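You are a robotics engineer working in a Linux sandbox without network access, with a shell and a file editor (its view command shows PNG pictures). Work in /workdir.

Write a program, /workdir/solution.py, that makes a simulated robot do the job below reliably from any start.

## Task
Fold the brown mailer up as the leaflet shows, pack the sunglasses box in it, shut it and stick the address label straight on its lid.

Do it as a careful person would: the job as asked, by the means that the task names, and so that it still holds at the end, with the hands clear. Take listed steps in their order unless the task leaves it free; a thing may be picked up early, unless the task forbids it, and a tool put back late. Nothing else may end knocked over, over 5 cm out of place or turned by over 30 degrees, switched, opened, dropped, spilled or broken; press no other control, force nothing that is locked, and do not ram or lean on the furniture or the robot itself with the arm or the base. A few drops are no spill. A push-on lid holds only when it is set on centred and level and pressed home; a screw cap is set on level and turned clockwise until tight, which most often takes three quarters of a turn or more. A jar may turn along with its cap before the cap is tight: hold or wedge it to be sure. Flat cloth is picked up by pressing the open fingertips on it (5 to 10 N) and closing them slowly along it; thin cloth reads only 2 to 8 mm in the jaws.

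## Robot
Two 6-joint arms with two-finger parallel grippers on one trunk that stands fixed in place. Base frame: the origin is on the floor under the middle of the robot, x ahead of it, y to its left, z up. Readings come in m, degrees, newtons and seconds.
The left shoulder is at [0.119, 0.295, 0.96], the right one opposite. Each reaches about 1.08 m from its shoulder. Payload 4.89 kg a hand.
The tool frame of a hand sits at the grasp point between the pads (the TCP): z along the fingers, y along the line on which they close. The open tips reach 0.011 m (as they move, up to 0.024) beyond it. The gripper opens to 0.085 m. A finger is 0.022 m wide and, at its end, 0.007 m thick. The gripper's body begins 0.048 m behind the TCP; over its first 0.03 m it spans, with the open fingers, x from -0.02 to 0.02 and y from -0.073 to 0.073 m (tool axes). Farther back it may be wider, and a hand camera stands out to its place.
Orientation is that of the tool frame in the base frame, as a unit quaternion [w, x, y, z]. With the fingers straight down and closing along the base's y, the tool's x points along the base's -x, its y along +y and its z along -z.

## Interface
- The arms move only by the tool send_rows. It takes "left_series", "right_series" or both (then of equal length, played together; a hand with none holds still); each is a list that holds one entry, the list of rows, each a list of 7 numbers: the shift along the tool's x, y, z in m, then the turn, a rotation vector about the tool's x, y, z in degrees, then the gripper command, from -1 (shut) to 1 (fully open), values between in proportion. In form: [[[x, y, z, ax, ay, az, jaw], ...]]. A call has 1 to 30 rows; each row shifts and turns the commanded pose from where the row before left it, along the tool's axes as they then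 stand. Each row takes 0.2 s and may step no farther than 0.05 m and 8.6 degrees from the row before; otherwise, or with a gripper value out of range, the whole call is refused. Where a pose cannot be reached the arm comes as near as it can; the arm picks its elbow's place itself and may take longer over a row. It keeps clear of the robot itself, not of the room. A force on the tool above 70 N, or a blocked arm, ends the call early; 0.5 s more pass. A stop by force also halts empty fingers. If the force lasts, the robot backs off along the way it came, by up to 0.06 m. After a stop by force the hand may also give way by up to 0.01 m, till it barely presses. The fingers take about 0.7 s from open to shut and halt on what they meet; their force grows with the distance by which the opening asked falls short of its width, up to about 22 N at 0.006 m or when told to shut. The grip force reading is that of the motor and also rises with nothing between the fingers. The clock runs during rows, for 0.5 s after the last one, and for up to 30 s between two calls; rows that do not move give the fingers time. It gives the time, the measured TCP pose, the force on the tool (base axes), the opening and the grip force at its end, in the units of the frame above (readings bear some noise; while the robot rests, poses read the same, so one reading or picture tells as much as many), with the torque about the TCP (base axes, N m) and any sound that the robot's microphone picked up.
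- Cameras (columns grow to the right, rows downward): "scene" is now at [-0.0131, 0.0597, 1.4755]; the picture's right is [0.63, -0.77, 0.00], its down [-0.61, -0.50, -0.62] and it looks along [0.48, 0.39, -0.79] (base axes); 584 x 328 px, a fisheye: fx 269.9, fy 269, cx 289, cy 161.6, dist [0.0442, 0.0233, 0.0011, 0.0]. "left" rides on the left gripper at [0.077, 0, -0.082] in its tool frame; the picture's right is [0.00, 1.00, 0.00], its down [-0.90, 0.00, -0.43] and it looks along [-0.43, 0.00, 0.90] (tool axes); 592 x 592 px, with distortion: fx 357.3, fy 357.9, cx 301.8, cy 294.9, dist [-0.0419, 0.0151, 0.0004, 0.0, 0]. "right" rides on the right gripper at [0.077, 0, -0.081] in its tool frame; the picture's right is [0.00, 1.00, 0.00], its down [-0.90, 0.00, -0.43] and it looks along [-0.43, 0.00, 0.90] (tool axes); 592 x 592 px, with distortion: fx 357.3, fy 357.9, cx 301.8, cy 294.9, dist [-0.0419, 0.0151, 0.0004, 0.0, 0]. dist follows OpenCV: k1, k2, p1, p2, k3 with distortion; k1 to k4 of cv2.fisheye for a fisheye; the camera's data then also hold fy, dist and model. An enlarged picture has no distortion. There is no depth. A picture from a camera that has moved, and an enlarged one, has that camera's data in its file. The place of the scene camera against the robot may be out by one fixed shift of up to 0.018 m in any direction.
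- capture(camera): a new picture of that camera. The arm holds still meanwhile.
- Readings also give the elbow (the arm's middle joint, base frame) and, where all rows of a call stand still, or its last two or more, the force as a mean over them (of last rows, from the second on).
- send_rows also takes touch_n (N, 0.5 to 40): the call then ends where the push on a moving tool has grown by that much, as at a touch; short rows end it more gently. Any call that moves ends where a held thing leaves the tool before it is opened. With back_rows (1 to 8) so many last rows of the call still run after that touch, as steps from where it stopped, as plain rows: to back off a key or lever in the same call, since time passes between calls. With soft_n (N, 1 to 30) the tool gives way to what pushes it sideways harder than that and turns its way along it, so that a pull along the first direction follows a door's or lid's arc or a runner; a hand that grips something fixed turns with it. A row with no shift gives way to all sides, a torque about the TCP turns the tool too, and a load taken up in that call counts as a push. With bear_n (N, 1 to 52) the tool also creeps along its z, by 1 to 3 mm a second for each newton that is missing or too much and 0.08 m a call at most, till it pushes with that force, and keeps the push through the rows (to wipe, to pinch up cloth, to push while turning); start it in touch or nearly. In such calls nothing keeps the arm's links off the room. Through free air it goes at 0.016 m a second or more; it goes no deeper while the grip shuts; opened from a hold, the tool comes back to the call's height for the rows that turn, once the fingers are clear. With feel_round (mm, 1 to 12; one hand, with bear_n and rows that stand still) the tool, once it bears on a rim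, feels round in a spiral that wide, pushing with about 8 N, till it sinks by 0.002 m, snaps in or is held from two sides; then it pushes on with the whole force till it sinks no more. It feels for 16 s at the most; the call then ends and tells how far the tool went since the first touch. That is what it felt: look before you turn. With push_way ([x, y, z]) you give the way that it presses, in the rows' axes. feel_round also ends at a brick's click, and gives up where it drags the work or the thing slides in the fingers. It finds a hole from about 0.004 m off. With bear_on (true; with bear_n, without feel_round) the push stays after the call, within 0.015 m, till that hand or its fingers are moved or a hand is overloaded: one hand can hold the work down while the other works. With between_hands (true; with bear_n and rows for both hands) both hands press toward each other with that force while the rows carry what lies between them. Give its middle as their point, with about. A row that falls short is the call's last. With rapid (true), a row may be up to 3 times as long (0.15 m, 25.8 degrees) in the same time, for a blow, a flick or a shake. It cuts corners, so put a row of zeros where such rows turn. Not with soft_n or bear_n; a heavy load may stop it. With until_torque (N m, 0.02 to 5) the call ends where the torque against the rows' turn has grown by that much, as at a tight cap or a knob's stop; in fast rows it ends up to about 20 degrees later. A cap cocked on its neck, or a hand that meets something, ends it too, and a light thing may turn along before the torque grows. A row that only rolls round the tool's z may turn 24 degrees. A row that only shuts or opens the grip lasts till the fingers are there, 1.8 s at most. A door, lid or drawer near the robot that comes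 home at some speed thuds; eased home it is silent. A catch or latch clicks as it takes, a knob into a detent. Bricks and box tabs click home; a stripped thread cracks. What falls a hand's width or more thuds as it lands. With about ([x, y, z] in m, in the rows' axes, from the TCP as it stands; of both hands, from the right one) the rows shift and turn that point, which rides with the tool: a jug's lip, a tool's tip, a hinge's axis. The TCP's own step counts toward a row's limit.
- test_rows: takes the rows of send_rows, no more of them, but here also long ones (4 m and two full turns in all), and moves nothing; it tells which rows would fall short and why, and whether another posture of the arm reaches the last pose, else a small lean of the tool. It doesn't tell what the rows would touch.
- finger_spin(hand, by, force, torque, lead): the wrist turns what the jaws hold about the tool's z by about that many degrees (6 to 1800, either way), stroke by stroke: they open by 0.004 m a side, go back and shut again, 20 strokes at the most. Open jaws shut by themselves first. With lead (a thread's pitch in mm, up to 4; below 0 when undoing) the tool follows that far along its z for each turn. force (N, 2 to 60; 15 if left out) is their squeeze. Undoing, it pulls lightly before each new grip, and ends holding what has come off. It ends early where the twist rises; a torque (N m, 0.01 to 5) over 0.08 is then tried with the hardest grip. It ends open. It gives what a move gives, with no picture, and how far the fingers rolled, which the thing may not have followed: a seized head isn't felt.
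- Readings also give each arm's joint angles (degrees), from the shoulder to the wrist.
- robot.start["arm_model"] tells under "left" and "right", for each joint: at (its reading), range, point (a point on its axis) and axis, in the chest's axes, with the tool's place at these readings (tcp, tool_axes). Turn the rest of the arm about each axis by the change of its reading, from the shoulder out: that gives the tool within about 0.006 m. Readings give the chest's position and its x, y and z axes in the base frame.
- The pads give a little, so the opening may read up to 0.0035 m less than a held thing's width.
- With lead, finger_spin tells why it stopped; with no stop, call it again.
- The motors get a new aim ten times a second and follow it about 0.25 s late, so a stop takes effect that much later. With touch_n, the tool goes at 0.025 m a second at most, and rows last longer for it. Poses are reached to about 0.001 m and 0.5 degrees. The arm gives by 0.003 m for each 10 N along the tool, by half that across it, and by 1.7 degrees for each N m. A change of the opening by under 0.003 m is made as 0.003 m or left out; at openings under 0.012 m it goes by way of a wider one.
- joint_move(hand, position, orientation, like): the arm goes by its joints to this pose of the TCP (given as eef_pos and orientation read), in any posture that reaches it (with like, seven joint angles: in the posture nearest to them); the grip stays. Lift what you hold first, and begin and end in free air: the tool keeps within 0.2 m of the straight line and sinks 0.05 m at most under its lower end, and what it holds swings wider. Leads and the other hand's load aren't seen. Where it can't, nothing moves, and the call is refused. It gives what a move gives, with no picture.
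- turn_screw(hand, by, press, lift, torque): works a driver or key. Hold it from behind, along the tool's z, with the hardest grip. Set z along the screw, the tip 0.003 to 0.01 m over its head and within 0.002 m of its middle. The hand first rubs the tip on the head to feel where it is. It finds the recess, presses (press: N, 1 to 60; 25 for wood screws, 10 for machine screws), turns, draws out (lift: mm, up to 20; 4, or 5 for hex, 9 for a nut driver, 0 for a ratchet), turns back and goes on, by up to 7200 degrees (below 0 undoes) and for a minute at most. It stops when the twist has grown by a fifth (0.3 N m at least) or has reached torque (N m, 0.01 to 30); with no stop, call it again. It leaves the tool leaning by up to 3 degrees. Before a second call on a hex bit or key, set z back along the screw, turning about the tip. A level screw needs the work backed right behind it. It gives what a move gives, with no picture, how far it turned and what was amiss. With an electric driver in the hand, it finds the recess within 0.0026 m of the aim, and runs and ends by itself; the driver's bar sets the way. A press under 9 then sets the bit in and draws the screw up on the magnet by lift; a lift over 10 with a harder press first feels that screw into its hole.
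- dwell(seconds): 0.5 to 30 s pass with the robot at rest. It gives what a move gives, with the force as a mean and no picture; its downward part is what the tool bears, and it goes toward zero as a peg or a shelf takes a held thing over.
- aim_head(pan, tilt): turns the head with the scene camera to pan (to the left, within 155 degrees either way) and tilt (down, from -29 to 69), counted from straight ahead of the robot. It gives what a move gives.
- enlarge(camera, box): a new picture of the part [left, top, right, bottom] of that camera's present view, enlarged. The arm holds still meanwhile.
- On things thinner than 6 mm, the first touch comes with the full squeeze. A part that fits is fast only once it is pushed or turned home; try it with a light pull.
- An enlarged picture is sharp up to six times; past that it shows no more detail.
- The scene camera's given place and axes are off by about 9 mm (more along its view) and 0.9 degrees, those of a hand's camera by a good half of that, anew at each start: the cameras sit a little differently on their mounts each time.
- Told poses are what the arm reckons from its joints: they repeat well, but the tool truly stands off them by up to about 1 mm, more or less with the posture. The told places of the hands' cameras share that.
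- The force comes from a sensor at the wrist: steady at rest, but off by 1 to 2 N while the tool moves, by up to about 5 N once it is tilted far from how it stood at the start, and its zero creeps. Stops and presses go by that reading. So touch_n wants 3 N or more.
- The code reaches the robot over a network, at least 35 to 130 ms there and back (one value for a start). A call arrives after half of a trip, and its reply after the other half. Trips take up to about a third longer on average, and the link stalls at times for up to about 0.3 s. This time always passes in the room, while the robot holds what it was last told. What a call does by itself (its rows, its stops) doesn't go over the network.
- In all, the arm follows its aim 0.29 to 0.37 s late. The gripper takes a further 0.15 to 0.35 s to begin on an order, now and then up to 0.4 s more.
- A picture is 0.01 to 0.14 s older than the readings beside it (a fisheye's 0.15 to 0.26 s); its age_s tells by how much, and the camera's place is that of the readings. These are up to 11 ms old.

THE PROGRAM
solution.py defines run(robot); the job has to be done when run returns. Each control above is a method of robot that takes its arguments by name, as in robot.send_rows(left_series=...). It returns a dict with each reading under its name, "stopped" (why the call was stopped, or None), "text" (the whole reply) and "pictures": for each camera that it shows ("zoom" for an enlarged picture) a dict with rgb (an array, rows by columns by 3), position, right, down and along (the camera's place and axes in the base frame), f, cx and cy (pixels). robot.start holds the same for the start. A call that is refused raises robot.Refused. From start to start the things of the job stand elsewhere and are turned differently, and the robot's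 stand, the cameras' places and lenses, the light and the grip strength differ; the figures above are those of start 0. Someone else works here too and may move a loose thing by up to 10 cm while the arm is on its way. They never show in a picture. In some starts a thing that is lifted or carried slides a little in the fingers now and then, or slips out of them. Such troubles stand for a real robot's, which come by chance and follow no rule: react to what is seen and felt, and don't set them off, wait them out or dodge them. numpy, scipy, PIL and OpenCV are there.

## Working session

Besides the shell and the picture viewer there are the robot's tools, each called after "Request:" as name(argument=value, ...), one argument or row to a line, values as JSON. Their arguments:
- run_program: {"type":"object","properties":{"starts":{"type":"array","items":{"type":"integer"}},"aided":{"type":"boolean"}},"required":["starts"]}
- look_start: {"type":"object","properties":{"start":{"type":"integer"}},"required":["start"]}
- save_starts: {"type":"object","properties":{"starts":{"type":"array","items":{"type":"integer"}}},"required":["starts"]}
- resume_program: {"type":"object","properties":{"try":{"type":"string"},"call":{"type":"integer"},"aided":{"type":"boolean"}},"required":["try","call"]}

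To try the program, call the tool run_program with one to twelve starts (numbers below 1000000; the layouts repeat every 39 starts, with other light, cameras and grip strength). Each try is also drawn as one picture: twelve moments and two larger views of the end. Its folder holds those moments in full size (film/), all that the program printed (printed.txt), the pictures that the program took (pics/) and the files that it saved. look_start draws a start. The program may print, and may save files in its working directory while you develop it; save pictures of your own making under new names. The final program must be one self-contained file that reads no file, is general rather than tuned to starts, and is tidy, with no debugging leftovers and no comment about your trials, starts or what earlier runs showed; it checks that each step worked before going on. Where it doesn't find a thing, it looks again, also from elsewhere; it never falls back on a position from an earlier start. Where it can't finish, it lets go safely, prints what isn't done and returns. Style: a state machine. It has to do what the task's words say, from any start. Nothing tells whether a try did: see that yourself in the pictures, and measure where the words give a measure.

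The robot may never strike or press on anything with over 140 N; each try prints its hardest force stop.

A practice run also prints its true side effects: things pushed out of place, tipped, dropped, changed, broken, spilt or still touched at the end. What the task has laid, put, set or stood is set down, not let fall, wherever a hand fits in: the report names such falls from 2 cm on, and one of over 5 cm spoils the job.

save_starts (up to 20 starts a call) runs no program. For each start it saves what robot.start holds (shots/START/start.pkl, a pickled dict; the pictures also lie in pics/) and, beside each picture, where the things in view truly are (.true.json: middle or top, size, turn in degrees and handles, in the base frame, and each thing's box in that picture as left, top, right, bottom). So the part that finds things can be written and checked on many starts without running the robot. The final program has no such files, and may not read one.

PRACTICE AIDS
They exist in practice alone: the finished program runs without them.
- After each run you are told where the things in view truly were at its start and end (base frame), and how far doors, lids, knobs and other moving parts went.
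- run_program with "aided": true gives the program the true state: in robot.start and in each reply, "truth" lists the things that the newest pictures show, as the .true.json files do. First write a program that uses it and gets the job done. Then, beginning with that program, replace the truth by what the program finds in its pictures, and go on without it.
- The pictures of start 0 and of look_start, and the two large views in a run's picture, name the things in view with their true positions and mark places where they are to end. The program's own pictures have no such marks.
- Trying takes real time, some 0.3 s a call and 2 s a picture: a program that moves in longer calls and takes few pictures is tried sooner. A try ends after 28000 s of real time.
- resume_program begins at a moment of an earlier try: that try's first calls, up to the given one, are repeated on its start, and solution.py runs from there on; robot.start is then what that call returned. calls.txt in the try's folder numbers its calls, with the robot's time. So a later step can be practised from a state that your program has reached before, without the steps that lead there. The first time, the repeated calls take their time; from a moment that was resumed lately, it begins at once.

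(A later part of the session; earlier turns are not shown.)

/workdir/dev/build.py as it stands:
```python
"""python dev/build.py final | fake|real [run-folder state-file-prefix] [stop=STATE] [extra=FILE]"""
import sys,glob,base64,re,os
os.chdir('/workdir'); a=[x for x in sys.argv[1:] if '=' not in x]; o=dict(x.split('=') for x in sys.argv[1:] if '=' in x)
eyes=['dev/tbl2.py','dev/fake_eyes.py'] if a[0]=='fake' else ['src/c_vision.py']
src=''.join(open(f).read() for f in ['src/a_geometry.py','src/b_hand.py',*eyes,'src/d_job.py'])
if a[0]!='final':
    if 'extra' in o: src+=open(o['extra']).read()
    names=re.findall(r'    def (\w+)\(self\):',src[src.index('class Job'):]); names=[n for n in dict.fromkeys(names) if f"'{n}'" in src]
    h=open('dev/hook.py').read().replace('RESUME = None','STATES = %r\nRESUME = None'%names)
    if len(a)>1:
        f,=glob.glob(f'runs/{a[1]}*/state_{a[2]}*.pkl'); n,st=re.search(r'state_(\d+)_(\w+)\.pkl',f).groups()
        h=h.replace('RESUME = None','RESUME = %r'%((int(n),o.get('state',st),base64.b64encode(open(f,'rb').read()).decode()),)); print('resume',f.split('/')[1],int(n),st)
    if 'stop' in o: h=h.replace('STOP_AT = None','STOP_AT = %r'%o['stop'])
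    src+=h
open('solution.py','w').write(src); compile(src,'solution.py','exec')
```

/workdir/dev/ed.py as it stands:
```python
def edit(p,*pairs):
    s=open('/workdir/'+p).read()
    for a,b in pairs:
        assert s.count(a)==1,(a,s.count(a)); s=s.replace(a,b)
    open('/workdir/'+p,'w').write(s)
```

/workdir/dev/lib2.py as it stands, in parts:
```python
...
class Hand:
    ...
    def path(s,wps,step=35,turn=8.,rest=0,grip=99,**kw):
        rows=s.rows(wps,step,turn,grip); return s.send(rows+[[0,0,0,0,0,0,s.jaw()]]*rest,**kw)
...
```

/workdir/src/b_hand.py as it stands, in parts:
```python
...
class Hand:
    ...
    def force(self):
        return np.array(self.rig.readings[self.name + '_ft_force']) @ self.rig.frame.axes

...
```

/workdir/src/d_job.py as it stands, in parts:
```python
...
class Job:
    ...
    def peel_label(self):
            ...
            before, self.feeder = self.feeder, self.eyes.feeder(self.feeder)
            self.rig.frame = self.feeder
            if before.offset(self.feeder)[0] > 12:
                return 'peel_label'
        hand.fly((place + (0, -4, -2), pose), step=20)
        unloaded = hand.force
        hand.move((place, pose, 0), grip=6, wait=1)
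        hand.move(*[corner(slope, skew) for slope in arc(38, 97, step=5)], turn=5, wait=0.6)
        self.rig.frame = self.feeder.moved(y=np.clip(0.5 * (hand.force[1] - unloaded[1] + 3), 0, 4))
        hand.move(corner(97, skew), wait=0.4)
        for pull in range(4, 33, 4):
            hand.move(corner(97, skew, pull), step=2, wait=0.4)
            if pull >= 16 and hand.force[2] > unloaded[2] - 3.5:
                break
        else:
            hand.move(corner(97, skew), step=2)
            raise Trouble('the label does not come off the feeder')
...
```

```bash
cd /workdir && cat src/c_vision.py
```

```text
# ---------------------------------------------------------------- pictures

# Colours are (lightness, warmth, greenness) in logarithms, counted from the colour of the card.
GREY = np.array([0.04, -0.47, -0.04])
COLOUR_TESTS = {
    'brown': lambda light, warm, green: [(warm + 0.28) / 0.1],
    'blue': lambda light, warm, green: [(-0.62 - warm) / 0.08, (0.07 - green) / 0.05, (light + 0.9) / 0.15],
    'teal': lambda light, warm, green: [(green - 0.06) / 0.06, (-0.6 - warm) / 0.1],
    'pale': lambda light, warm, green: [(warm + 0.6) / 0.1, (-0.22 - warm) / 0.1, (light + 0.45) / 0.2],
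    'dark': lambda light, warm, green: [(-0.65 - light) / 0.15, (0.08 - green) / 0.05],
}
BALL = np.array([way / length(way) for way in np.indices((3, 3, 3)).reshape(3, -1).T - 1 if way.any()])


class Camera:
    """A lens at a place.  Its error is a shift and a turn in its own axes."""

    def __init__(self, name, picture, error):
        self.name, self.error = name, error
        self.position = np.array(picture['position']) * 1000
        self.axes = np.array([picture['right'], picture['down'], picture['along']]).T
        self.focal = np.array([picture['f'], picture.get('fy', picture['f'])])
        self.middle = np.array([picture['cx'], picture['cy']])
        self.size = np.array(picture['rgb'].shape[1::-1])
        self.fisheye = picture.get('model') == 'fisheye'
        self.bulge = picture.get('dist', (0, 0))[:2]

    def local(self, points):
        seen = (points - self.position) @ self.axes
        return seen - self.error[:3] - np.cross(np.radians(self.error[3:]), seen)

    def pixels(self, local):
        flat = local[..., :2] / np.maximum(local[..., 2:], 1)
        if any(self.bulge):
            radius = np.linalg.norm(flat, axis=-1, keepdims=True) + 1e-9
            angle = np.arctan(radius) if self.fisheye else radius
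            square = np.minimum(angle, 1.5) ** 2
            flat = flat * angle / radius * (1 + self.bulge[0] * square + self.bulge[1] * square ** 2)
        return np.clip(flat * self.focal + self.middle - 0.5, -5000, 5000)

    def fill(self, canvas, local):
        """Paint what a convex solid covers."""
        ahead = local[local[:, 2] > 15]
        if len(ahead) > 2:
            cv2.fillConvexPoly(canvas, cv2.convexHull(np.round(self.pixels(ahead)).astype(np.int32)), 1)


class View(Camera):
    """A picture, together with the parts of it that the arms may hide."""

    def __init__(self, name, picture, error, tint, rods):
        super().__init__(name, picture, error)
        red, green, blue = np.log(cv2.GaussianBlur(picture['rgb'].astype(np.float32), (0, 0), 1) + 6).transpose(2, 0, 1)
        self.colour = np.dstack([(red + green + blue) / 3, red - blue, green - (red + blue) / 2])
        self.tint, self.maps = tint, {}
        self.hidden = np.zeros(red.shape, np.uint8)
        for one, other, radius in rods:
            joints = np.linspace(one, other, 5)
            for piece in zip(joints, joints[1:]):
                self.fill(self.hidden, self.local(np.concatenate([end + BALL * radius for end in piece])))

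    def evidence(self, kind):
        """For each pixel: 1 where it has this colour, -1 where it has not, 0 where there is no telling."""
        if kind not in self.maps:
            colour = (self.colour - self.tint).astype(np.float32).transpose(2, 0, 1)
            match = np.clip(np.min(COLOUR_TESTS[kind](*colour), axis=0), -1, 1)
            unclear = self.hidden > 0
            if kind in ('brown', 'teal'):
                unclear = (unclear | (colour[0] < -0.75)) & (match < 0)
            self.maps[kind] = np.where(unclear, np.float32(0), match)
        return self.maps[kind]

    def colours(self, local):
        """The colours at those of the points that nothing hides."""
        pixels = self.pixels(local)
        column, row = pixels[((pixels > 0) & (pixels < self.size)).all(axis=1)].astype(int).T
        return self.colour[row, column][self.hidden[row, column] == 0]

    def read(self, kind, local):
        column, row = np.moveaxis(self.pixels(local), -1, 0)
        return map_coordinates(self.evidence(kind), [row, column], order=1)

    def contrast(self, kind, points, normals, depth):
        """The evidence a little inside and a little outside of an outline."""
        return self.read(kind, points - normals * depth), self.read(kind, points + normals * depth)

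    def edges(self, kind, points, normals, reach):
        """How far along each normal the thing ends, and how plainly."""
        step, window = reach / 8, 4
        steps = np.arange(-8 - window, 8 + window) + 0.5
        outside = np.maximum(-self.read(kind, points[:, None] + normals[:, None] * steps[:, None] * step), 0)
        sums = np.cumsum(np.pad(outside, ((0, 0), (1, 0))), axis=1)
        before, after = sums[:, window:-window] - sums[:, :-2 * window], sums[:, 2 * window:] - sums[:, window:-window]
        places = np.arange(-8, 9)
        rows, best = np.arange(len(points)), np.argmax(after - before - 0.08 * abs(places), axis=1)
        before, after = before[rows, best], after[rows, best]
        found = (places[best] + np.clip(window - after - before, -1, 1)) * step
        inside = np.max([self.read(kind, points + normals * (found - depth)[:, None]) for depth in (2.5, 5)], axis=0)
        return found, np.clip(2 * (after - before) / window - 0.8, 0, 1) * np.clip(inside, 0, 1)

    def cover(self, kind, solids):
        """The evidence summed over all that the solids cover, in square mm at the first one's distance."""
        canvas, local = np.zeros_like(self.hidden), self.local(solids)
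        for solid in local:
            self.fill(canvas, solid.reshape(-1, 3))
        return self.evidence(kind)[canvas > 0].sum() * (local[0, ..., 2].mean() / self.focal[0]) ** 2


def outline(solids, spacing, room):
    """Points on the outline of convex prisms, as a camera at the origin sees them with this much room outside.

    Gives a function that makes the points from the prisms' corners, and the outward normals.
    """
    count = solids.shape[2]
    ring = np.arange(count)
    first, second = np.r_[ring, ring + count, ring], np.r_[np.roll(ring, 1), np.roll(ring, 1) + count, ring + count]
    corners = solids.reshape(len(solids), -1, 3)
    normals = np.cross(corners[:, first], corners[:, second])
    sizes = np.linalg.norm(normals, axis=-1)
    normals /= sizes[..., None] + 1e-9
    heights = normals @ corners.transpose(0, 2, 1)
    below, above = heights.max(axis=-1) < 1e-3, heights.min(axis=-1) > -1e-3
    rim = (below | above) & (sizes > 1e-3)
    normals[above] *= -1
    solid, edge = np.nonzero(rim)
    distance = np.linalg.norm(corners[solid, first[edge]] + corners[solid, second[edge]], axis=-1) / 2
    numbers = np.round(sizes[rim] / distance / spacing).astype(int)
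    part = np.concatenate([(np.arange(number) + 0.5) / max(number, 1) for number in numbers])[:, None]
    solid, edge = np.repeat(solid, numbers), np.repeat(edge, numbers)

    def place(prisms):
        ends = prisms.reshape(corners.shape)
        return ends[solid, first[edge]] * (1 - part) + ends[solid, second[edge]] * part

    outward, covered = normals[solid, edge], np.zeros(len(part), bool)
    for depth in (2.5, room / 2, room):
        beyond = normals @ (place(solids) + outward * depth).T
        covered |= (np.where(rim[..., None], beyond, -1).max(axis=1) < 1).any(axis=0)
    solid, edge, part = solid[~covered], edge[~covered], part[~covered]
    return place, outward[~covered]


def search(parts, views, frame, span, turns, step=8):
    """The frame within a span, at one of these turns, in which a thing's outline shows best."""
    offsets = np.arange(-span, span + 1, step)
    shifts = np.array([(x, y, 0) for x in offsets for y in offsets], float)

    def scores(outlines, shifts, most):
        total = np.zeros(len(shifts))
        for view, kind, points, normals in outlines:
            chosen = np.unique(np.linspace(0, len(points) - 1, most).astype(int))
            moved = points[chosen] + (shifts @ view.axes)[:, None]
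            total += np.subtract(*view.contrast(kind, moved, normals[chosen], step)).mean(axis=1)
        return total

    options = []
    for turn in turns:
        outlines = []
        for view in views:
            for kind, solids in parts.items():
                local = view.local(frame.moved(turn=turn).out(solids))
                place, normals = outline(local, 10, 2 * step)
                outlines += [(view, kind, place(local), normals)] * (len(normals) > 0)
        likely = shifts[np.argsort(-scores(outlines, shifts, 14))[:60]]
        total = scores(outlines, likely, 100)
        options.append((total.max(), turn, *likely[total.argmax()]))
    _, turn, *shift = max(options)
    return Frame(frame.centre + shift, frame.yaw + turn)


def support(kind, solids, views):
    """The share of a thing's outline, where it can be seen, that the pictures bear out."""
    agreeing, visible = 0, 10
    for view in views:
        local = view.local(solids)
        place, normals = outline(local, 5, 8)
        points = place(local)
        inside, outside = view.contrast(kind, points, normals, 3 + points[:, 2:] / view.focal[0])
        agreeing += np.sum((inside > 0) & (outside < 0))
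        visible += np.sum((inside != 0) & (outside != 0))
    return agreeing / visible


class FreeMap:
    """Where the table top is bare, or the floor lies below."""

    cell, origin = 4.0, np.array([-900, -280, 0])

    def __init__(self, bench, views, known):
        self.bench = bench
        row, column = np.indices((200, 240))
        points = self.origin + np.dstack([column, row, 0 * row]) * self.cell
        bare = np.max([view.read('blue', view.local(bench.out(points))) for view in views], axis=0) > 0.5
        cells = (bare | (points[..., 1] < 12)).astype(np.uint8)
        for corners in known:
            cv2.fillPoly(cells, [self.cell_of(corners).astype(np.int32)], 1)
        self.cells = cv2.morphologyEx(cells, cv2.MORPH_CLOSE, np.ones((5, 5), np.uint8)) > 0

    def cell_of(self, points):
        return (self.bench.into(points) - self.origin)[..., :2] / self.cell

    def room(self, *polygons):
        """For each cell, its distance from all that stands on the table and from these polygons; below zero inside."""
        taken = (~self.cells).astype(np.uint8)
        for corners in polygons:
            cv2.fillPoly(taken, [self.cell_of(corners).astype(np.int32)], 1)
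        return (distance_transform_edt(1 - taken) - distance_transform_edt(taken)) * self.cell


# ---------------------------------------------------------------- finding things

CAMERAS = ('left', 'right', 'scene')
MOUNTING = np.diag([3, 3, 6, 0.3, 0.3, 0.3] * 2 + [10, 10, 14, 0.7, 0.7, 0.7]) ** 2
WOBBLE = np.diag([0.6, 0.6, 0.6, 0.06, 0.06, 0.06] * 3) ** 2
REACHES = (24, 16, 10, 6, 4, 4)
PLAIN = 0.85
PASSABLE = 0.55
BOX_PARTS = {'teal': BOX}
FEEDER_PARTS = {'pale': LABEL + UP * LABEL_CREASE[2], 'dark': FEEDER}
Fit = namedtuple('Fit', 'values share camera_change camera_doubt')


class Eyes:
    """The three cameras.  Things are found by fitting their outlines to the colour edges in all pictures at once."""

    def __init__(self, rig):
        self.rig = rig
        self.errors, self.doubt = np.zeros((3, 6)), MOUNTING
        self.tints = {name: np.zeros(3) for name in CAMERAS}
        self.cameras = {name: Camera(name, rig.readings['pictures'][name], error) for name, error in zip(CAMERAS, self.errors)}
        self.mounts = {}
        for hand in rig.hands:
            (position, axes), camera = hand.measured(), self.cameras[hand.name]
            self.mounts[hand.name] = hand, (camera.position - position) @ axes, axes.T @ camera.axes

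    # -- taking pictures

    def view(self, name, picture):
        rods = [rod for hand in self.rig.hands for rod in hand.shape(own_camera=hand.name == name)]
        return View(name, picture, self.cameras[name].error, self.tints[name], rods)

    def around(self, solids, margin=110, names=CAMERAS):
        """Enlarged pictures of some solids and their surroundings, from each camera that faces them."""
        points, views = solids.reshape(-1, 3), []
        for name in names:
            camera = self.cameras[name]
            if name in self.mounts:
                hand, place, turn = self.mounts[name]
                position, axes = hand.measured()
                camera.position, camera.axes = position + axes @ place, axes @ turn
            local = camera.local(points)
            pixels = camera.pixels(local)
            if np.mean(((pixels > 0) & (pixels < camera.size)).all(axis=1)) > 0.1:
                pixels = camera.pixels(np.concatenate([local + way * margin for way in (U, -U, V, -V)]))
                box = np.clip([pixels.min(axis=0), pixels.max(axis=0)], 0, camera.size)
                reply = self.rig.robot.enlarge(camera=name, box=[int(side) for side in box.ravel()])
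                views.append(self.view(name, reply['pictures']['zoom']))
        return views

    def face(self, place):
        """Turn the head toward a place and take a picture."""
        way = place - self.cameras['scene'].position
        tilt = np.degrees(np.arctan2(-way[2], length(way[:2])))
        self.rig.robot.aim_head(pan=float(bearing(way)), tilt=float(np.clip(tilt, 0, 65)))
        picture = self.rig.robot.capture(camera='scene')['pictures']['scene']
        self.cameras['scene'] = Camera('scene', picture, self.cameras['scene'].error)
        return self.view('scene', picture)

    # -- fitting

    def fit(self, kind, shape, spreads, views, reaches=REACHES, first_errors=None):
        """The values, near zero by their spreads, for which the solids of shape(values) fit the pictures.

        The cameras' errors are fitted along with them, and so is a margin that blur adds to every outline.
        """
        count, known = len(spreads), self.errors.copy()
        prior = block_diag(np.diag(np.array(spreads, float) ** -2), np.linalg.inv(self.doubt + WOBBLE), 2)
        if first_errors is not None:
            self.errors[:] = first_errors
        state = np.r_[np.zeros(count), (self.errors - known).ravel(), 0]
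        for reach in reaches:
            solids = shape(state[:count])
            slopes = [(shape(state[:count] + nudge) - solids) * 10 for nudge in np.eye(count) / 10]
            rows, offsets, weights = [np.zeros((0, len(state)))], [[]], [[]]
            for view in views:
                local = view.local(solids)
                place, normals = outline(local, 5, reach)
                points, first = place(local), count + 6 * CAMERAS.index(view.name)
                found, plainness = view.edges(kind, points, normals, reach)
                row = np.zeros((len(points), len(state)))
                row[:, :count] = np.transpose([np.sum(place(slope) @ view.axes * normals, axis=1) for slope in slopes])
                row[:, first:first + 6] = np.c_[-normals, np.radians(np.cross(normals, points))]
                row[:, -1] = grain = points[:, 2] / view.focal[0]
                rows.append(row)
                offsets.append(found - state[-1] * grain)
                weights.append(plainness / 2 / (1 + grain ** 2))
            rows, offsets, weights = (np.concatenate(lot) for lot in (rows, offsets, weights))
            change, tolerance = np.zeros(len(state)), reach * 2
            for _ in range(5):
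                weighted = rows.T * weights / (1 + ((offsets - rows @ change) / tolerance) ** 2) ** 2
                information = weighted @ rows + prior
                change = np.linalg.solve(information, weighted @ offsets - prior @ state)
                tolerance = max(tolerance / 2, reach / 3)
            state += change
            self.errors[:] = known + state[count:-1].reshape(3, 6)
        share = support(kind, shape(state[:count]), views)
        self.errors[:] = known
        return Fit(state[:count], share, state[count:-1], np.linalg.inv(information)[count:-1, count:-1])

    def learn(self, fit):
        """Keep that part of the cameras' fitted errors which lies in their mounts."""
        gain = self.doubt @ np.linalg.inv(self.doubt + WOBBLE)
        self.errors += (gain @ fit.camera_change).reshape(3, 6)
        self.doubt = self.doubt + gain @ (fit.camera_doubt - self.doubt - WOBBLE) @ gain.T

    def locate(self, parts, frame, views, spreads=(), turn=30):
        """Fit a thing where it is expected and, unless it shows plainly there, also where it may have been put.

        parts(bends) gives its solids by their colour; the first colour is fitted.
        """
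        unbent = parts(np.zeros(len(spreads)))
        kind = next(iter(unbent))

        def settle(start):
            fit = self.fit(kind, lambda v: start.moved(*v[:3]).out(parts(v[3:])[kind]), (20, 20, 8, *spreads), views)
            return start.moved(*fit.values[:3]), fit

        frame_here, here = settle(frame)
        if here.share < PLAIN:
            frame_there, there = settle(search(unbent, views, frame, 120, range(-turn, turn + 1, 6)))
            if there.share > here.share + 0.05:
                return frame_there, there
        return frame_here, here

    def rigid(self, name, parts, frame, views=None, turn=30):
        views = views or self.around(frame.out(np.concatenate(list(parts.values()))))
        frame, fit = self.locate(lambda bends: parts, frame, views, turn=turn)
        if fit.share < PASSABLE:
            raise Lost(f'the {name} is not to be seen')
        return frame

    # -- the first survey

    def find_blank(self):
        """Find the flat blank with the head's camera, turning the head until it shows."""
        for aside in (0, 450, -450):
            view = self.face(np.array([650, aside, TABLE_HEIGHT]))
            self.tints['scene'][:] = np.median(view.colour[(view.colour[..., 0] > 4) & (view.hidden == 0)], axis=0) - GREY
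            frame = search({'brown': BLANK}, [view], Frame((650, 0), 0), 600, range(0, 360, 6), step=12)
            frame, fit = self.locate(lambda bends: {'brown': BLANK}, frame, [view], turn=0)
            if fit.share > PASSABLE:
                self.face(frame.centre)
                return frame
        raise Lost('the mailer is not to be seen')

    def calibrate(self, views, frame):
        """Learn each camera's tint and error from pictures of the flat blank; the first camera leads."""
        self.errors[:], self.doubt = 0, MOUNTING
        guess, middle = np.zeros((3, 6)), np.array([(u, v, CARD) for u in range(-50, 51, 10) for v in range(-40, 181, 10)])
        for name in dict.fromkeys(view.name for view in views):
            own = [view for view in views if view.name == name]
            colours = np.concatenate([view.colours(view.local(frame.out(middle))) for view in own])
            if len(colours) < 50:
                raise Lost(f'the {name} camera does not see the mailer')
            self.tints[name][:] = np.median(colours, axis=0)
            seeming = search({'brown': BLANK}, own, frame, 96, range(-9, 10, 3))
            frame = seeming if name == views[0].name else frame
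            guess[CAMERAS.index(name), :3] = (frame.centre - seeming.centre) @ own[0].axes
        fit = self.fit('brown', lambda v: frame.moved(*v).out(BLANK), (20, 20, 8), views, (24,) + REACHES, guess)
        self.learn(fit)
        frame = frame.moved(*fit.values)
        if min(support('brown', frame.out(BLANK), [view]) for view in views if view.name != 'scene') < PASSABLE:
            raise Lost('the pictures of the mailer do not agree')
        return frame

    def bench(self, views, blank):
        """The frame at the table's front right corner: where the blue of its top ends in two straight lines."""
        def votes(points):
            return sum(view.read('blue', view.local(points)) for view in views)

        u, v = np.mgrid[-700:701:7, -700:701:7]
        points = blank.out(np.dstack([u, v, 0 * u]))
        blue = votes(points) > 1.5
        _, patches = cv2.connectedComponents((blue | (np.hypot(u, v - 60) < 200)).astype(np.uint8))
        points, options = points[blue & (patches == patches[100, 100])], []
        if len(points) < 500:
            raise Lost('the table top is not to be seen')
        for turn in np.arange(-60, 60, 0.5):
            frame = Frame(blank.centre, bearing(blank.centre) - 90 + turn)
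            x, y, _ = frame.into(points).T
            right, front = np.percentile(x, 99.7), np.percentile(y, 0.3)
            options.append((np.sum(x > right - 20) + np.sum(y < front + 20), frame.moved(right, front)))
        guess = max(options, key=lambda option: option[0])[1]
        bench = guess.moved(*self.fit('blue', lambda values: guess.moved(*values).out(TABLE), (20, 20, 8), views).values)
        for edge, inward in ((np.linspace(0 * U, -650 * U), V), (np.linspace(0 * V, 500 * V), -U)):
            if np.mean((votes(bench.out(edge + inward * 12)) > 0.5) & (votes(bench.out(edge - inward * 45)) < -0.5)) < 0.15:
                raise Lost('the edges of the table do not show')
        return bench

    def find_box(self, views, bench):
        return self.box(search(BOX_PARTS, views, bench.moved(-350, 150), 400, range(0, 180, 10), step=10), views)

    def find_feeder(self, views, bench):
        return self.feeder(search(FEEDER_PARTS, views, bench.moved(-350, 200), 360, range(0, 360, 12), step=7), views)

    # -- later looks

    def box(self, frame, views=None):
        return self.rigid('sunglasses box', BOX_PARTS, frame, views, turn=60)

    def feeder(self, frame, views=None):
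        return self.rigid('label', FEEDER_PARTS, frame, views)

    def mailer(self, frame, folds, doubtful=(), names=CAMERAS):
        """The mailer's frame, and its creases with the doubtful ones measured over their whole range."""
        views = self.around(frame.out(mailer_plates(folds)), names=names)
        locked = [side for side in SIDES if folds['inner', side] > 80]
        spreads = [0.3 if name[1] in locked and name[0] != 'wing' else 5 if abs(folds[name]) > 5 else 2.5 for name in CREASES]

        def settle(frame, angles):
            def bent(bends):
                return {name: angles[name] + bend for name, bend in zip(CREASES, bends)}

            frame, fit = self.locate(lambda bends: {'brown': mailer_plates(bent(bends))}, frame, views, spreads)
            return frame, bent(fit.values[3:]), fit

        frame, angles, fit = settle(frame, folds)
        if fit.share < PLAIN and not locked and 'back' not in doubtful:
            doubtful = ('back', *doubtful)
        for name in doubtful:
            def merit(angle):
                solids = frame.out(mailer_plates({**angles, name: angle}))
                return sum(view.cover('brown', solids) for view in views)

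            angle = max(range(-60 if 'ear' in name[0] else 0, {'back': 130, 'front': 82}.get(name, 97), 6), key=merit)
            if abs(angle - angles[name]) > 10 and merit(angle) > merit(angles[name]) + 500:
                other = settle(frame, {**angles, name: angle})
                if other[2].share > fit.share - 0.02:
                    frame, angles, fit = other
        if fit.share < PASSABLE:
            raise Lost('the mailer is not to be seen')
        if fit.share > PLAIN:
            self.learn(fit)
        return frame, {**folds, **{name: angles[name] for name in doubtful}}

    def posed(self, name, kind, solids, place, axes, spreads, sideways=(0,), names=CAMERAS):
        """Where a thing off the table is, given where it should be: its place and its axes in the base frame."""
        def pose(values):
            return place + axes @ values[:3], axes @ turned(values[3:])

        def shape(values):
            origin, turn = pose(values)
            return origin + solids @ turn.T

        views, options = self.around(shape(np.zeros(6)), 50, names), []
        for start in (np.r_[shift, np.zeros(5)] for shift in sideways):
            fit = self.fit(kind, lambda values: shape(start + values), spreads, views, REACHES[1:])
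            options.append((fit.share, start + fit.values))
        share, values = max(options, key=lambda option: option[0])
        if share < PASSABLE:
            raise Lost(f'the {name} is not where it should be')
        return pose(values)

    def shows(self, kind, points):
        """The greatest share of these points that has a colour in any one picture."""
        return max((np.mean(view.read(kind, view.local(points)) > 0) for view in self.around(points, 30)), default=0)
```

```bash
cd /workdir && python - <<'E'
import sys; sys.path.insert(0,'dev')
from ed import edit
edit('src/d_job.py',("np.clip(0.5 * (hand.force[1] - unloaded[1] + 3), 0, 4)","np.clip(0.4 * (hand.force[1] - unloaded[1] + 1), 0, 4)"))
E
python dev/build.py real && cat dev/hook.py | head -80 && cat dev/lg.py | head -50
```

```text
# ======================================================= dev hook (never in the final file)
import sys, io, pickle, base64, traceback, time as _time
RESUME = None
STOP_AT = None
_LOG = open('log.txt', 'w')
def log(*a): print(*a, file=_LOG, flush=True)
_SHORT = {'front wall':'fw','back wall':'bw','lid':'lid','tuck flap':'tuck'}
for _n in ('left', 'right'):
    for _a, _b in (('front ear','fe'),('back ear','be'),('outer wall','ow'),('wall top','wt'),('inner wall','iw'),('lid wing','wing')): _SHORT[_n+' '+_a] = _n[0]+_b
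def _f(v): return '[' + ' '.join('%.0f' % x for x in v) + ']'
class Proxy:
    def __init__(s, robot, n=0):
        s.robot, s.n, s.start, s.Refused = robot, n, robot.start, robot.Refused
        s.truth, s.said, s.shots, s.looks, s.job = {}, {}, [], [], None
        s.keep(robot.start); s.moved = robot.start
    def keep(s, r):
        for t in r.get('truth', []): s.truth[t['name']] = dict(t, call=s.n)
    def news(s):
        out = []; B = s.job.bench if s.job and s.job.bench else Frame((0, 0), 0)
        for n, t in s.truth.items():
            k = {'brown mailer':'M','sunglasses box':'B','address label':'L'}.get(n)
            if k: v = _f([*B.into(np.array(t['centre'])*1000), wrap(t['yaw']-B.yaw)])
            elif n.startswith('brown mailer ') and 'now' in t: k, v = _SHORT.get(n[13:], n), '%.0f' % t['now']
            else: continue
            if s.said.get(k, '0') != v: out.append(k+'='+v); s.said[k] = v
        return ' '.join(out)
    def __getattr__(s, name):
        def call(**kw):
            r = getattr(s.robot, name)(**kw); s.n += 1; s.keep(r); s.last = r
            if 'left_eef_pos' in r: s.moved = r
            if name in ('capture', 'enlarge'):
                s.shots.append(dict(call=s.n, camera=kw['camera'], zoom=name == 'enlarge', box=kw.get('box'), readings={k: v for k, v in s.moved.items() if k not in ('pictures', 'truth', 'text', 'arm_model')}))
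            return r
        return call
def _where():
    f = sys._getframe(2); out = []
    while f:
        if isinstance(f.f_locals.get('self'), Job) and '<' not in f.f_code.co_name: out.append('%s:%d' % (f.f_code.co_name, f.f_lineno))
        f = f.f_back
    return '<'.join([o for o in out if not o.startswith('method')][:2])
_play = Hand.play
def _logged_play(self, aims, **options):
    why = _play(self, aims, **options); P = self.rig.robot; r = self.rig.readings
    heard = re.findall(r'heard: .*', r['text'])
    log(P.n, 't%.0f' % r['time'], _where(), self.name[0], len(aims), 'tip', _f(self.tip), 'F', _f(self.force), 'w%.1f' % self.width, (re.sub(r'\(\w+ hand\): the force on the tool changed by as much.*', 'touch', why) if why and why != 'out of reach' else r['text'][:500].replace('\n', ' ') if why else '')[:500], *heard, P.news())
    return why
Hand.play = _logged_play
def _plain(x):
    if isinstance(x, Frame): return ('frame', tuple(x.centre[:2]), x.yaw)
    if isinstance(x, Hand): return x.name
    if isinstance(x, dict): return dict(x)
    if isinstance(x, (tuple, list)): return [_plain(y) for y in x]
    return x if isinstance(x, (int, float, str, np.ndarray, np.floating, bool)) else None
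def _watch(name):
    real = getattr(Eyes, name)
    def method(self, *a, **k):
        P = self.rig.robot; t0 = _time.process_time(); out = real(self, *a, **k); J = P.job
        P.looks.append(dict(kind=name, where=_where(), args=_plain(a), out=_plain(out), shots=P.shots, truth=dict(P.truth), call=P.n, mailer=_plain(J.mailer), folds=dict(J.folds), bench=_plain(J.bench), box=_plain(J.box), feeder=_plain(J.feeder))); P.shots = []
        B = J.bench or Frame((0, 0), 0); F = out[0] if isinstance(out, tuple) else out; txt = ''
        if isinstance(F, Frame):
            txt = _f([*B.into(F.centre)[:2], wrap(F.yaw-B.yaw)])
            t = P.truth.get({'mailer':'brown mailer','calibrate':'brown mailer','find_blank':'brown mailer','box':'sunglasses box','find_box':'sunglasses box','feeder':'address label','find_feeder':'address label'}.get(name))
            if t: txt += ' err %.1f %.1f %.1f' % (*Frame(np.array(t['centre'])*1000, t['yaw']).into(F.centre)[:2], wrap(F.yaw-t['yaw'], 180))
            if name == 'mailer': txt += ' ' + ' '.join('%s%.0f' % (k if isinstance(k, str) else 'lr'[k[1] > 0]+'-'+k[0].replace(' ', ''), v) for k, v in out[1].items() if abs(v-a[1].get(k, 0)) > 1.5)
        else: txt = str(out)[:100]
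        log(P.n, 'SEE', name, txt, 'cpu%.1f' % (_time.process_time()-t0), '|', P.news())
        with open('looks.pkl', 'wb') as f: pickle.dump(P.looks, f)
        return out
    setattr(Eyes, name, method)
for _n in ('find_blank', 'calibrate', 'bench', 'find_box', 'find_feeder', 'mailer', 'box', 'feeder', 'posed', 'shows'):
    if hasattr(Eyes, _n): _watch(_n)
def _args(name):
    real = getattr(Job, name)
    def method(self, *a):
        log('PLAN', name, _f(self.bench.into(a[0])) if name == 'slide_blank' else _f(np.atleast_1d(a[0]))); return real(self, *a)
    setattr(Job, name, method)
for _n in ('slide_blank', 'turn_blank', 'shove_box'): _args(_n)
class _Save(pickle.Pickler):
"""python dev/lg.py RUN [from] [to] [-a]: compact log; without -a only loaded moves, looks and events"""
import sys,re,glob
a=[x for x in sys.argv[1:] if x[0]!='-']; lo=int(a[1]) if len(a)>1 else 0; hi=int(a[2]) if len(a)>2 else 9999; n=0
for line in open(glob.glob(f'/workdir/runs/{a[0]}*/log.txt')[0]):
    m=re.match(r'(?:===== \w+ )?(\d+)',line); n=int(m[1]) if m else n
    if not lo<=n<=hi: continue
    m=re.match(r'(\d+) (t\d+) (\w+):(\d+)\S* ([lr]) \d+ tip (\[.*?\]) F \[(.*?)\] w(\S+) (.*)',line)
    if m:
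        F=[int(x) for x in m[7].split()]; rest=m[9].strip().replace('stopped in row','row')
        if '-a' in sys.argv or max(map(abs,F))>4 or (rest and 'touch' not in rest): print(m[1],m[3][:9]+':'+m[4],m[5],m[6],'F',*F,'w'+m[8],rest[:110])
    elif 'SEE mailer' in line and '-a' not in sys.argv and re.search(r'\]  cpu',line): continue
    else: print(re.sub(r' cpu\S+ \|','',line.strip())[:170].replace('SEE ',''))
```

Request:
run_program(
  starts=[78,81,90,95],
  aided=true,
)

```text
start 78: the program ran to its end; ended at 797 s after 444 calls; force stops 0; side effects: none; picture: runs/050_start78/film.png
truly, at the start (base frame, m): brown mailer middle [0.581, 0.401, 0.741], turned -97.0 degrees; sunglasses box middle [0.827, 0.114, 0.758], turned -112.0 degrees; brown mailer inside top [0.585, 0.401, 0.743], turned -97.0 degrees; address label middle [0.967, 0.177, 0.815], turned -49.0 degrees; brow pad middle [0.389, 0.52, 0.754], turned -45.0 degrees; ear grip middle [0.438, 0.57, 0.764], turned -45.0 degrees; side shield middle [0.49, 0.622, 0.772], turned -45.0 degrees; brown mailer front wall middle [0.492, 0.413, 0.741], turned to 0.0 degrees (shut 90.0, open 0.0); brow pad middle [0.328, 0.581, 0.754], turned -45.0 degrees; ear grip middle [0.378, 0.631, 0.764], turned -45.0 degrees; brown mailer left front ear middle [0.508, 0.533, 0.741], turned to -0.0 degrees (shut 90.0, open 0.0); left sport temple middle [0.543, 0.682, 0.816], turned -45.0 degrees; side shield middle [0.43, 0.683, 0.772], turned -45.0 degrees; right sport temple middle [0.49, 0.735, 0.816], turned -45.0 degrees; brown mailer left outer wall middle [0.598, 0.53, 0.741], turned to -0.0 degrees (shut 90.0, open 0.0); brown mailer right inner wall middle [0.556, 0.204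, 0.741], turned to -0.0 degrees (shut 90.0, open 0.0)
truly, at the end (base frame, m): brown mailer middle [0.644, 0.356, 0.741], turned -93.0 degrees; sunglasses box middle [0.654, 0.355, 0.761], turned -93.0 degrees; brown mailer inside top [0.648, 0.356, 0.743], turned -93.0 degrees; address label middle [0.646, 0.341, 0.804], turned -93.0 degrees; brown mailer lid middle [0.645, 0.356, 0.802], turned to 91.5 degrees (shut 90.0, open 0.0); brown mailer right wall top middle [0.639, 0.261, 0.805], turned to 85.9 degrees (shut 90.0, open 0.0); brown mailer left wall top middle [0.65, 0.451, 0.805], turned to 86.5 degrees (shut 90.0, open 0.0); brown mailer front wall middle [0.585, 0.359, 0.773], turned to 89.4 degrees (shut 90.0, open 0.0); brown mailer tuck flap middle [0.588, 0.359, 0.772], turned to 88.1 degrees (shut 90.0, open 0.0); brown mailer right lid wing middle [0.641, 0.27, 0.779], turned to 91.8 degrees (shut 90.0, open 0.0); brown mailer right front ear middle [0.606, 0.263, 0.772], turned to 89.5 degrees (shut 90.0, open 0.0); brown mailer right inner wall middle [0.639, 0.264, 0.774], turned to 93.4 degrees (shut 90.0, open 0.0); brown mailer right outer wall middle [0.639, 0.257, 0.773], turned to 89.6 degrees (shut 90.0, open 0.0); brown mailer left lid wing middle [0.65, 0.442, 0.779], turned to 92.1 degrees (shut 90.0, open 0.0); brown mailer left front ear middle [0.617, 0.453, 0.772], turned to 89.5 degrees (shut 90.0, open 0.0); brown mailer back wall middle [0.703, 0.353, 0.773], turned to 90.8 degrees (shut 90.0, open 0.0)
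truly, parts that move: brown mailer front wall turns from 90 (shut) to 0 (open) degrees: 0 at the start, -1.1 to 134.2 on the way, 89.4 at the end; brown mailer left front ear turns from 90 (shut) to 0 (open) degrees: -0 at the start, -0.2 to 160.4 on the way, 89.5 at the end; brown mailer left outer wall turns from 90 (shut) to 0 (open) degrees: -0 at the start, -0 to 90.4 on the way, 89.6 at the end; brown mailer right inner wall turns from 90 (shut) to 0 (open) degrees: -0 at the start, -0 to 100.3 on the way, 93.4 at the end; brown mailer right front ear turns from 90 (shut) to 0 (open) degrees: -0 at the start, -0.2 to 157.7 on the way, 89.5 at the end; brown mailer back wall turns from 90 (shut) to 0 (open) degrees: -0 at the start, -0.6 to 160.5 on the way, 90.8 at the end; brown mailer right outer wall turns from 90 (shut) to 0 (open) degrees: -0 at the start, -0 to 90.4 on the way, 89.6 at the end; brown mailer left back ear turns from 90 (shut) to 0 (open) degrees: 0 at the start, -72.6 to 158.3 on the way, 89.5 at the end
0 survey; 20 make_room; 20 align; 77 lift_back; 101 raise_back; 130 raise_front; 153 present_side; 168 fold_ears; 184 raise_side; 193 roll_side; 207 fold_wing; 221 present_side; 237 fold_ears; 253 raise_side; 262 roll_side; 275 crease_tuck; 286 fold_wing; 297 face_front; 306 fetch_box; 310 fetch_box; 322 fetch_box; 322 pick_box; 335 pack; 354 face_front; 354 shut; 379 peel_label; 398 stick_label; 415 rub_label; The label lies 0.0 degrees from straight.
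The mailer is folded, packed, shut and labelled.

start 81: the program ran to its end; ended at 786 s after 457 calls; force stops 0; side effects: none; picture: runs/050_start81/film.png
truly, at the start (base frame, m): brown mailer middle [0.691, -0.235, 0.741], turned 24.0 degrees; sunglasses box middle [0.604, -0.515, 0.758], turned -177.0 degrees; brown mailer inside top [0.689, -0.232, 0.743], turned 24.0 degrees; address label middle [0.728, -0.457, 0.815], turned -92.0 degrees; brown mailer tuck flap middle [0.585, 0.008, 0.741], turned to -0.0 degrees (shut 90.0, open 0.0); brown mailer lid middle [0.619, -0.071, 0.741], turned to -0.0 degrees (shut 90.0, open 0.0); brown mailer left lid wing middle [0.517, -0.114, 0.741], turned to 0.0 degrees (shut 90.0, open 0.0); brown mailer left inner wall middle [0.508, -0.315, 0.741], turned to -0.0 degrees (shut 90.0, open 0.0); brown mailer back wall middle [0.654, -0.152, 0.741], turned to -0.0 degrees (shut 90.0, open 0.0); brown mailer right lid wing middle [0.72, -0.026, 0.741], turned to 0.0 degrees (shut 90.0, open 0.0); brown mailer left back ear middle [0.544, -0.202, 0.741], turned to 0.0 degrees (shut 90.0, open 0.0); brown mailer left wall top middle [0.539, -0.301, 0.741], turned to -0.0 degrees (shut 90.0, open 0.0); brow pad middle [0.593, 0.143, 0.754], turned -90.0 degrees; ear grip middle [0.663, 0.143, 0.764], turned -90.0 degrees; brown mailer left outer wall middle [0.571, -0.287, 0.741], turned to -0.0 degrees (shut 90.0, open 0.0); brown mailer right back ear middle [0.766, -0.105, 0.741], turned to 0.0 degrees (shut 90.0, open 0.0)
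truly, at the end (base frame, m): brown mailer middle [0.661, -0.155, 0.741], turned -65.0 degrees; sunglasses box middle [0.6, -0.379, 0.758], turned -158.0 degrees; brown mailer inside top [0.665, -0.154, 0.743], turned -65.0 degrees; address label middle [0.727, -0.468, 0.815], turned -87.0 degrees; brown mailer tuck flap middle [0.697, -0.138, 0.937], turned to 50.1 degrees (shut 90.0, open 0.0); brown mailer right lid wing middle [0.731, -0.218, 0.863], turned to 92.6 degrees (shut 90.0, open 0.0); brown mailer lid middle [0.716, -0.13, 0.862], turned to -0.9 degrees (shut 90.0, open 0.0); brown mailer left lid wing middle [0.658, -0.062, 0.863], turned to 93.4 degrees (shut 90.0, open 0.0); brown mailer right wall top middle [0.702, -0.242, 0.805], turned to 87.2 degrees (shut 90.0, open 0.0); brow pad middle [0.593, 0.229, 0.754], turned -90.0 degrees; brown mailer front wall middle [0.608, -0.18, 0.773], turned to 90.2 degrees (shut 90.0, open 0.0)
truly, parts that move: brown mailer tuck flap turns from 90 (shut) to 0 (open) degrees: -0 at the start, -0 to 96.4 on the way, 50.1 at the end; brown mailer lid turns from 90 (shut) to 0 (open) degrees: -0 at the start, -1.1 to 11.8 on the way, -0.9 at the end; brown mailer left lid wing turns from 90 (shut) to 0 (open) degrees: 0 at the start, 0 to 159.1 on the way, 93.4 at the end; brown mailer left inner wall turns from 90 (shut) to 0 (open) degrees: -0 at the start, -0 to 110.5 on the way, 89 at the end; brown mailer back wall turns from 90 (shut) to 0 (open) degrees: -0 at the start, -0.6 to 161 on the way, 89.9 at the end; brown mailer right lid wing turns from 90 (shut) to 0 (open) degrees: 0 at the start, 0 to 157.7 on the way, 92.6 at the end; brown mailer left back ear turns from 90 (shut) to 0 (open) degrees: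 0 at the start, -73.9 to 152.8 on the way, 89.5 at the end; brown mailer left wall top turns from 90 (shut) to 0 (open) degrees: -0 at the start, -0.3 to 91.6 on the way, 90.3 at the end
0 survey; 20 make_room; 20 align; 110 lift_back; 134 raise_back; 163 raise_front; 186 present_side; 201 fold_ears; 217 raise_side; 226 roll_side; 249 fold_wing; 263 present_side; 279 fold_ears; 295 raise_side; 304 roll_side; 317 crease_tuck; 328 fold_wing; 339 face_front; 348 fetch_box; 360 fetch_box; 360 pick_box; TROUBLE the sunglasses box is not between the fingers
pick_box: the sunglasses box is not between the fingers
374 recover; 385 face_front; 385 fetch_box; 385 pick_box; TROUBLE the sunglasses box is not between the fingers
pick_box: the sunglasses box is not between the fingers
398 recover; 409 face_front; 409 fetch_box; 409 pick_box; TROUBLE the sunglasses box is not between the fingers
pick_box: the sunglasses box is not between the fingers
422 recover; 433 face_front; 433 fetch_box; 433 pick_box; TROUBLE the sunglasses box is not between the fingers
pick_box: the sunglasses box is not between the fingers
446 recover; 457 face_front; Not done: packing the sunglasses box, shutting the mailer, sticking the label on

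start 90: the program ran to its end; ended at 945 s after 525 calls; force stops 0; side effects: none; picture: runs/050_start90/film.png
truly, at the start (base frame, m): brown mailer middle [0.73, 0.396, 0.741], turned 37.0 degrees; sunglasses box middle [0.819, 0.165, 0.758], turned -93.0 degrees; brown mailer inside top [0.727, 0.399, 0.743], turned 37.0 degrees; address label middle [0.919, 0.263, 0.815], turned -45.0 degrees; ear grip middle [0.403, 0.605, 0.764], turned -45.0 degrees; brow pad middle [0.354, 0.556, 0.754], turned -45.0 degrees; side shield middle [0.455, 0.657, 0.772], turned -45.0 degrees; brown mailer left lid wing middle [0.533, 0.473, 0.741], turned to 0.0 degrees (shut 90.0, open 0.0); left sport temple middle [0.507, 0.717, 0.816], turned -45.0 degrees; ear grip middle [0.342, 0.666, 0.764], turned -45.0 degrees; brow pad middle [0.293, 0.617, 0.754], turned -45.0 degrees; brown mailer left back ear middle [0.579, 0.394, 0.741], turned to 0.0 degrees (shut 90.0, open 0.0); side shield middle [0.394, 0.718, 0.772], turned -45.0 degrees; brown mailer tuck flap middle [0.57, 0.607, 0.741], turned to -0.0 degrees (shut 90.0, open 0.0); brown mailer lid middle [0.622, 0.539, 0.741], turned to -0.0 degrees (shut 90.0, open 0.0); right sport temple middle [0.454, 0.77, 0.816], turned -45.0 degrees
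truly, at the end (base frame, m): brown mailer middle [0.608, 0.394, 0.741], turned -93.0 degrees; sunglasses box middle [0.617, 0.392, 0.761], turned 87.0 degrees; brown mailer inside top [0.612, 0.394, 0.743], turned -93.0 degrees; address label middle [0.611, 0.379, 0.804], turned -93.0 degrees; brown mailer lid middle [0.609, 0.394, 0.802], turned to 91.5 degrees (shut 90.0, open 0.0); brown mailer right wall top middle [0.604, 0.299, 0.805], turned to 84.4 degrees (shut 90.0, open 0.0); brown mailer left wall top middle [0.612, 0.489, 0.805], turned to 84.5 degrees (shut 90.0, open 0.0); brown mailer front wall middle [0.549, 0.397, 0.773], turned to 89.4 degrees (shut 90.0, open 0.0); brown mailer tuck flap middle [0.552, 0.397, 0.772], turned to 88.1 degrees (shut 90.0, open 0.0); brown mailer right lid wing middle [0.606, 0.308, 0.779], turned to 91.6 degrees (shut 90.0, open 0.0); brown mailer right front ear middle [0.571, 0.301, 0.772], turned to 89.5 degrees (shut 90.0, open 0.0); brown mailer right inner wall middle [0.604, 0.303, 0.774], turned to 94.9 degrees (shut 90.0, open 0.0); brown mailer right outer wall middle [0.604, 0.296, 0.773], turned to 89.6 degrees (shut 90.0, open 0.0); brown mailer left lid wing middle [0.613, 0.48, 0.779], turned to 92.3 degrees (shut 90.0, open 0.0); brown mailer left front ear middle [0.579, 0.491, 0.772], turned to 89.5 degrees (shut 90.0, open 0.0); brown mailer back wall middle [0.667, 0.392, 0.773], turned to 90.8 degrees (shut 90.0, open 0.0)
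truly, parts that move: brown mailer left lid wing turns from 90 (shut) to 0 (open) degrees: 0 at the start, 0 to 157.2 on the way, 92.3 at the end; brown mailer left back ear turns from 90 (shut) to 0 (open) degrees: 0 at the start, -74.1 to 158.5 on the way, 89.5 at the end; brown mailer tuck flap turns from 90 (shut) to 0 (open) degrees: -0 at the start, -0 to 122.9 on the way, 88.1 at the end; brown mailer lid turns from 90 (shut) to 0 (open) degrees: -0 at the start, -0.9 to 91.5 on the way, 91.5 at the end; brown mailer back wall turns from 90 (shut) to 0 (open) degrees: -0 at the start, -0.6 to 161 on the way, 90.8 at the end; brown mailer right back ear turns from 90 (shut) to 0 (open) degrees: 0 at the start, -74.1 to 155.6 on the way, 89.5 at the end; brown mailer right lid wing turns from 90 (shut) to 0 (open) degrees: 0 at the start, 0 to 156.3 on the way, 91.6 at the end; brown mailer left outer wall turns from 90 (shut) to 0 (open) degrees: -0 at the start, -0 to 90.4 on the way, 89.6 at the end
0 survey; 20 make_room; 20 align; 122 lift_back; 146 raise_back; 175 raise_front; 198 present_side; 213 fold_ears; 229 raise_side; 238 roll_side; 251 fold_wing; 265 present_side; 281 fold_ears; 297 raise_side; 306 roll_side; 319 crease_tuck; 330 fold_wing; 341 face_front; 350 fetch_box; 362 fetch_box; 362 pick_box; 375 pack; 395 face_front; 395 shut; TROUBLE the right hand did not land where it should
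shut: the right hand did not land where it should
401 recover; 410 face_front; 410 shut; TROUBLE the right hand did not land where it should
shut: the right hand did not land where it should
416 recover; 423 face_front; 423 shut; TROUBLE the right hand did not land where it should
shut: the right hand did not land where it should
429 recover; 436 face_front; 436 shut; 460 peel_label; 479 stick_label; 496 rub_label; The label lies 0.0 degrees from straight.
The mailer is folded, packed, shut and labelled.

start 95: the program ran to its end; ended at 828 s after 448 calls; force stops 0; side effects: none; picture: runs/050_start95/film.png
truly, at the start (base frame, m): brown mailer middle [0.748, 0.467, 0.741], turned 18.0 degrees; sunglasses box middle [0.774, 0.187, 0.758], turned -34.0 degrees; brown mailer inside top [0.747, 0.47, 0.743], turned 18.0 degrees; address label middle [0.897, 0.263, 0.815], turned -70.0 degrees; brown mailer left back ear middle [0.605, 0.514, 0.741], turned to 0.0 degrees (shut 90.0, open 0.0); brown mailer left lid wing middle [0.588, 0.604, 0.741], turned to 0.0 degrees (shut 90.0, open 0.0); left sport temple middle [0.543, 0.753, 0.816], turned -45.0 degrees; side shield middle [0.49, 0.693, 0.772], turned -45.0 degrees; ear grip middle [0.438, 0.641, 0.764], turned -45.0 degrees; brown mailer left wall top middle [0.591, 0.416, 0.741], turned to 0.0 degrees (shut 90.0, open 0.0); brown mailer left outer wall middle [0.624, 0.427, 0.741], turned to -0.0 degrees (shut 90.0, open 0.0); brown mailer left inner wall middle [0.559, 0.405, 0.741], turned to 0.0 degrees (shut 90.0, open 0.0); brown mailer back wall middle [0.72, 0.553, 0.741], turned to -0.0 degrees (shut 90.0, open 0.0); brow pad middle [0.389, 0.591, 0.754], turned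 -45.0 degrees; brown mailer lid middle [0.693, 0.637, 0.741], turned to -0.0 degrees (shut 90.0, open 0.0); right sport temple middle [0.49, 0.806, 0.816], turned -45.0 degrees
truly, at the end (base frame, m): brown mailer middle [0.649, 0.428, 0.741], turned -90.0 degrees; sunglasses box middle [0.657, 0.426, 0.761], turned 90.0 degrees; brown mailer inside top [0.653, 0.428, 0.743], turned -90.0 degrees; address label middle [0.9, 0.247, 0.815], turned -62.0 degrees; brown mailer tuck flap middle [0.687, 0.428, 0.938], turned to 48.4 degrees (shut 90.0, open 0.0); brown mailer lid middle [0.708, 0.428, 0.862], turned to -0.3 degrees (shut 90.0, open 0.0); brown mailer right lid wing middle [0.685, 0.341, 0.863], turned to 91.2 degrees (shut 90.0, open 0.0); brown mailer left lid wing middle [0.684, 0.514, 0.863], turned to 92.4 degrees (shut 90.0, open 0.0); brown mailer right wall top middle [0.649, 0.332, 0.805], turned to 84.4 degrees (shut 90.0, open 0.0); brown mailer left wall top middle [0.649, 0.523, 0.805], turned to 86.2 degrees (shut 90.0, open 0.0); brown mailer front wall middle [0.59, 0.427, 0.773], turned to 90.2 degrees (shut 90.0, open 0.0); brown mailer right front ear middle [0.617, 0.332, 0.772], turned to 89.5 degrees (shut 90.0, open 0.0); brown mailer left front ear middle [0.616, 0.523, 0.772], turned to 89.5 degrees (shut 90.0, open 0.0); brown mailer right inner wall middle [0.649, 0.336, 0.774], turned to 94.9 degrees (shut 90.0, open 0.0); brown mailer left inner wall middle [0.649, 0.519, 0.774], turned to 93.1 degrees (shut 90.0, open 0.0); brown mailer right outer wall middle [0.649, 0.329, 0.773], turned to 89.6 degrees (shut 90.0, open 0.0)
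truly, parts that move: brown mailer left back ear turns from 90 (shut) to 0 (open) degrees: 0 at the start, -75.1 to 157.2 on the way, 89.5 at the end; brown mailer left lid wing turns from 90 (shut) to 0 (open) degrees: 0 at the start, 0 to 157.4 on the way, 92.4 at the end; brown mailer left wall top turns from 90 (shut) to 0 (open) degrees: 0 at the start, 0 to 98.4 on the way, 86.2 at the end; brown mailer left outer wall turns from 90 (shut) to 0 (open) degrees: -0 at the start, -0 to 90.4 on the way, 89.6 at the end; brown mailer left inner wall turns from 90 (shut) to 0 (open) degrees: 0 at the start, 0 to 109.3 on the way, 93.1 at the end; brown mailer back wall turns from 90 (shut) to 0 (open) degrees: -0 at the start, -0.6 to 161.3 on the way, 90.3 at the end; brown mailer lid turns from 90 (shut) to 0 (open) degrees: -0 at the start, -1.1 to 11.5 on the way, -0.3 at the end; brown mailer right back ear turns from 90 (shut) to 0 (open) degrees: 0 at the start, -75.1 to 155.7 on the way, 89.5 at the end
0 survey; 20 make_room; 32 make_room; 32 align; 122 lift_back; 146 raise_back; 175 raise_front; 198 present_side; 213 fold_ears; 229 raise_side; 238 roll_side; 251 fold_wing; 265 present_side; 281 fold_ears; 297 raise_side; 306 roll_side; 319 crease_tuck; 330 fold_wing; 341 face_front; 350 fetch_box; 362 fetch_box; 362 pick_box; 375 pack; 394 face_front; 394 shut; TROUBLE the right hand did not land where it should
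shut: the right hand did not land where it should
400 recover; 409 face_front; 409 shut; TROUBLE the right hand did not land where it should
shut: the right hand did not land where it should
415 recover; 422 face_front; 422 shut; TROUBLE the right hand did not land where it should
shut: the right hand did not land where it should
428 recover; 435 face_front; 435 shut; TROUBLE the right hand did not land where it should
shut: the right hand did not land where it should
441 recover; Not done: shutting the mailer, sticking the label on
```

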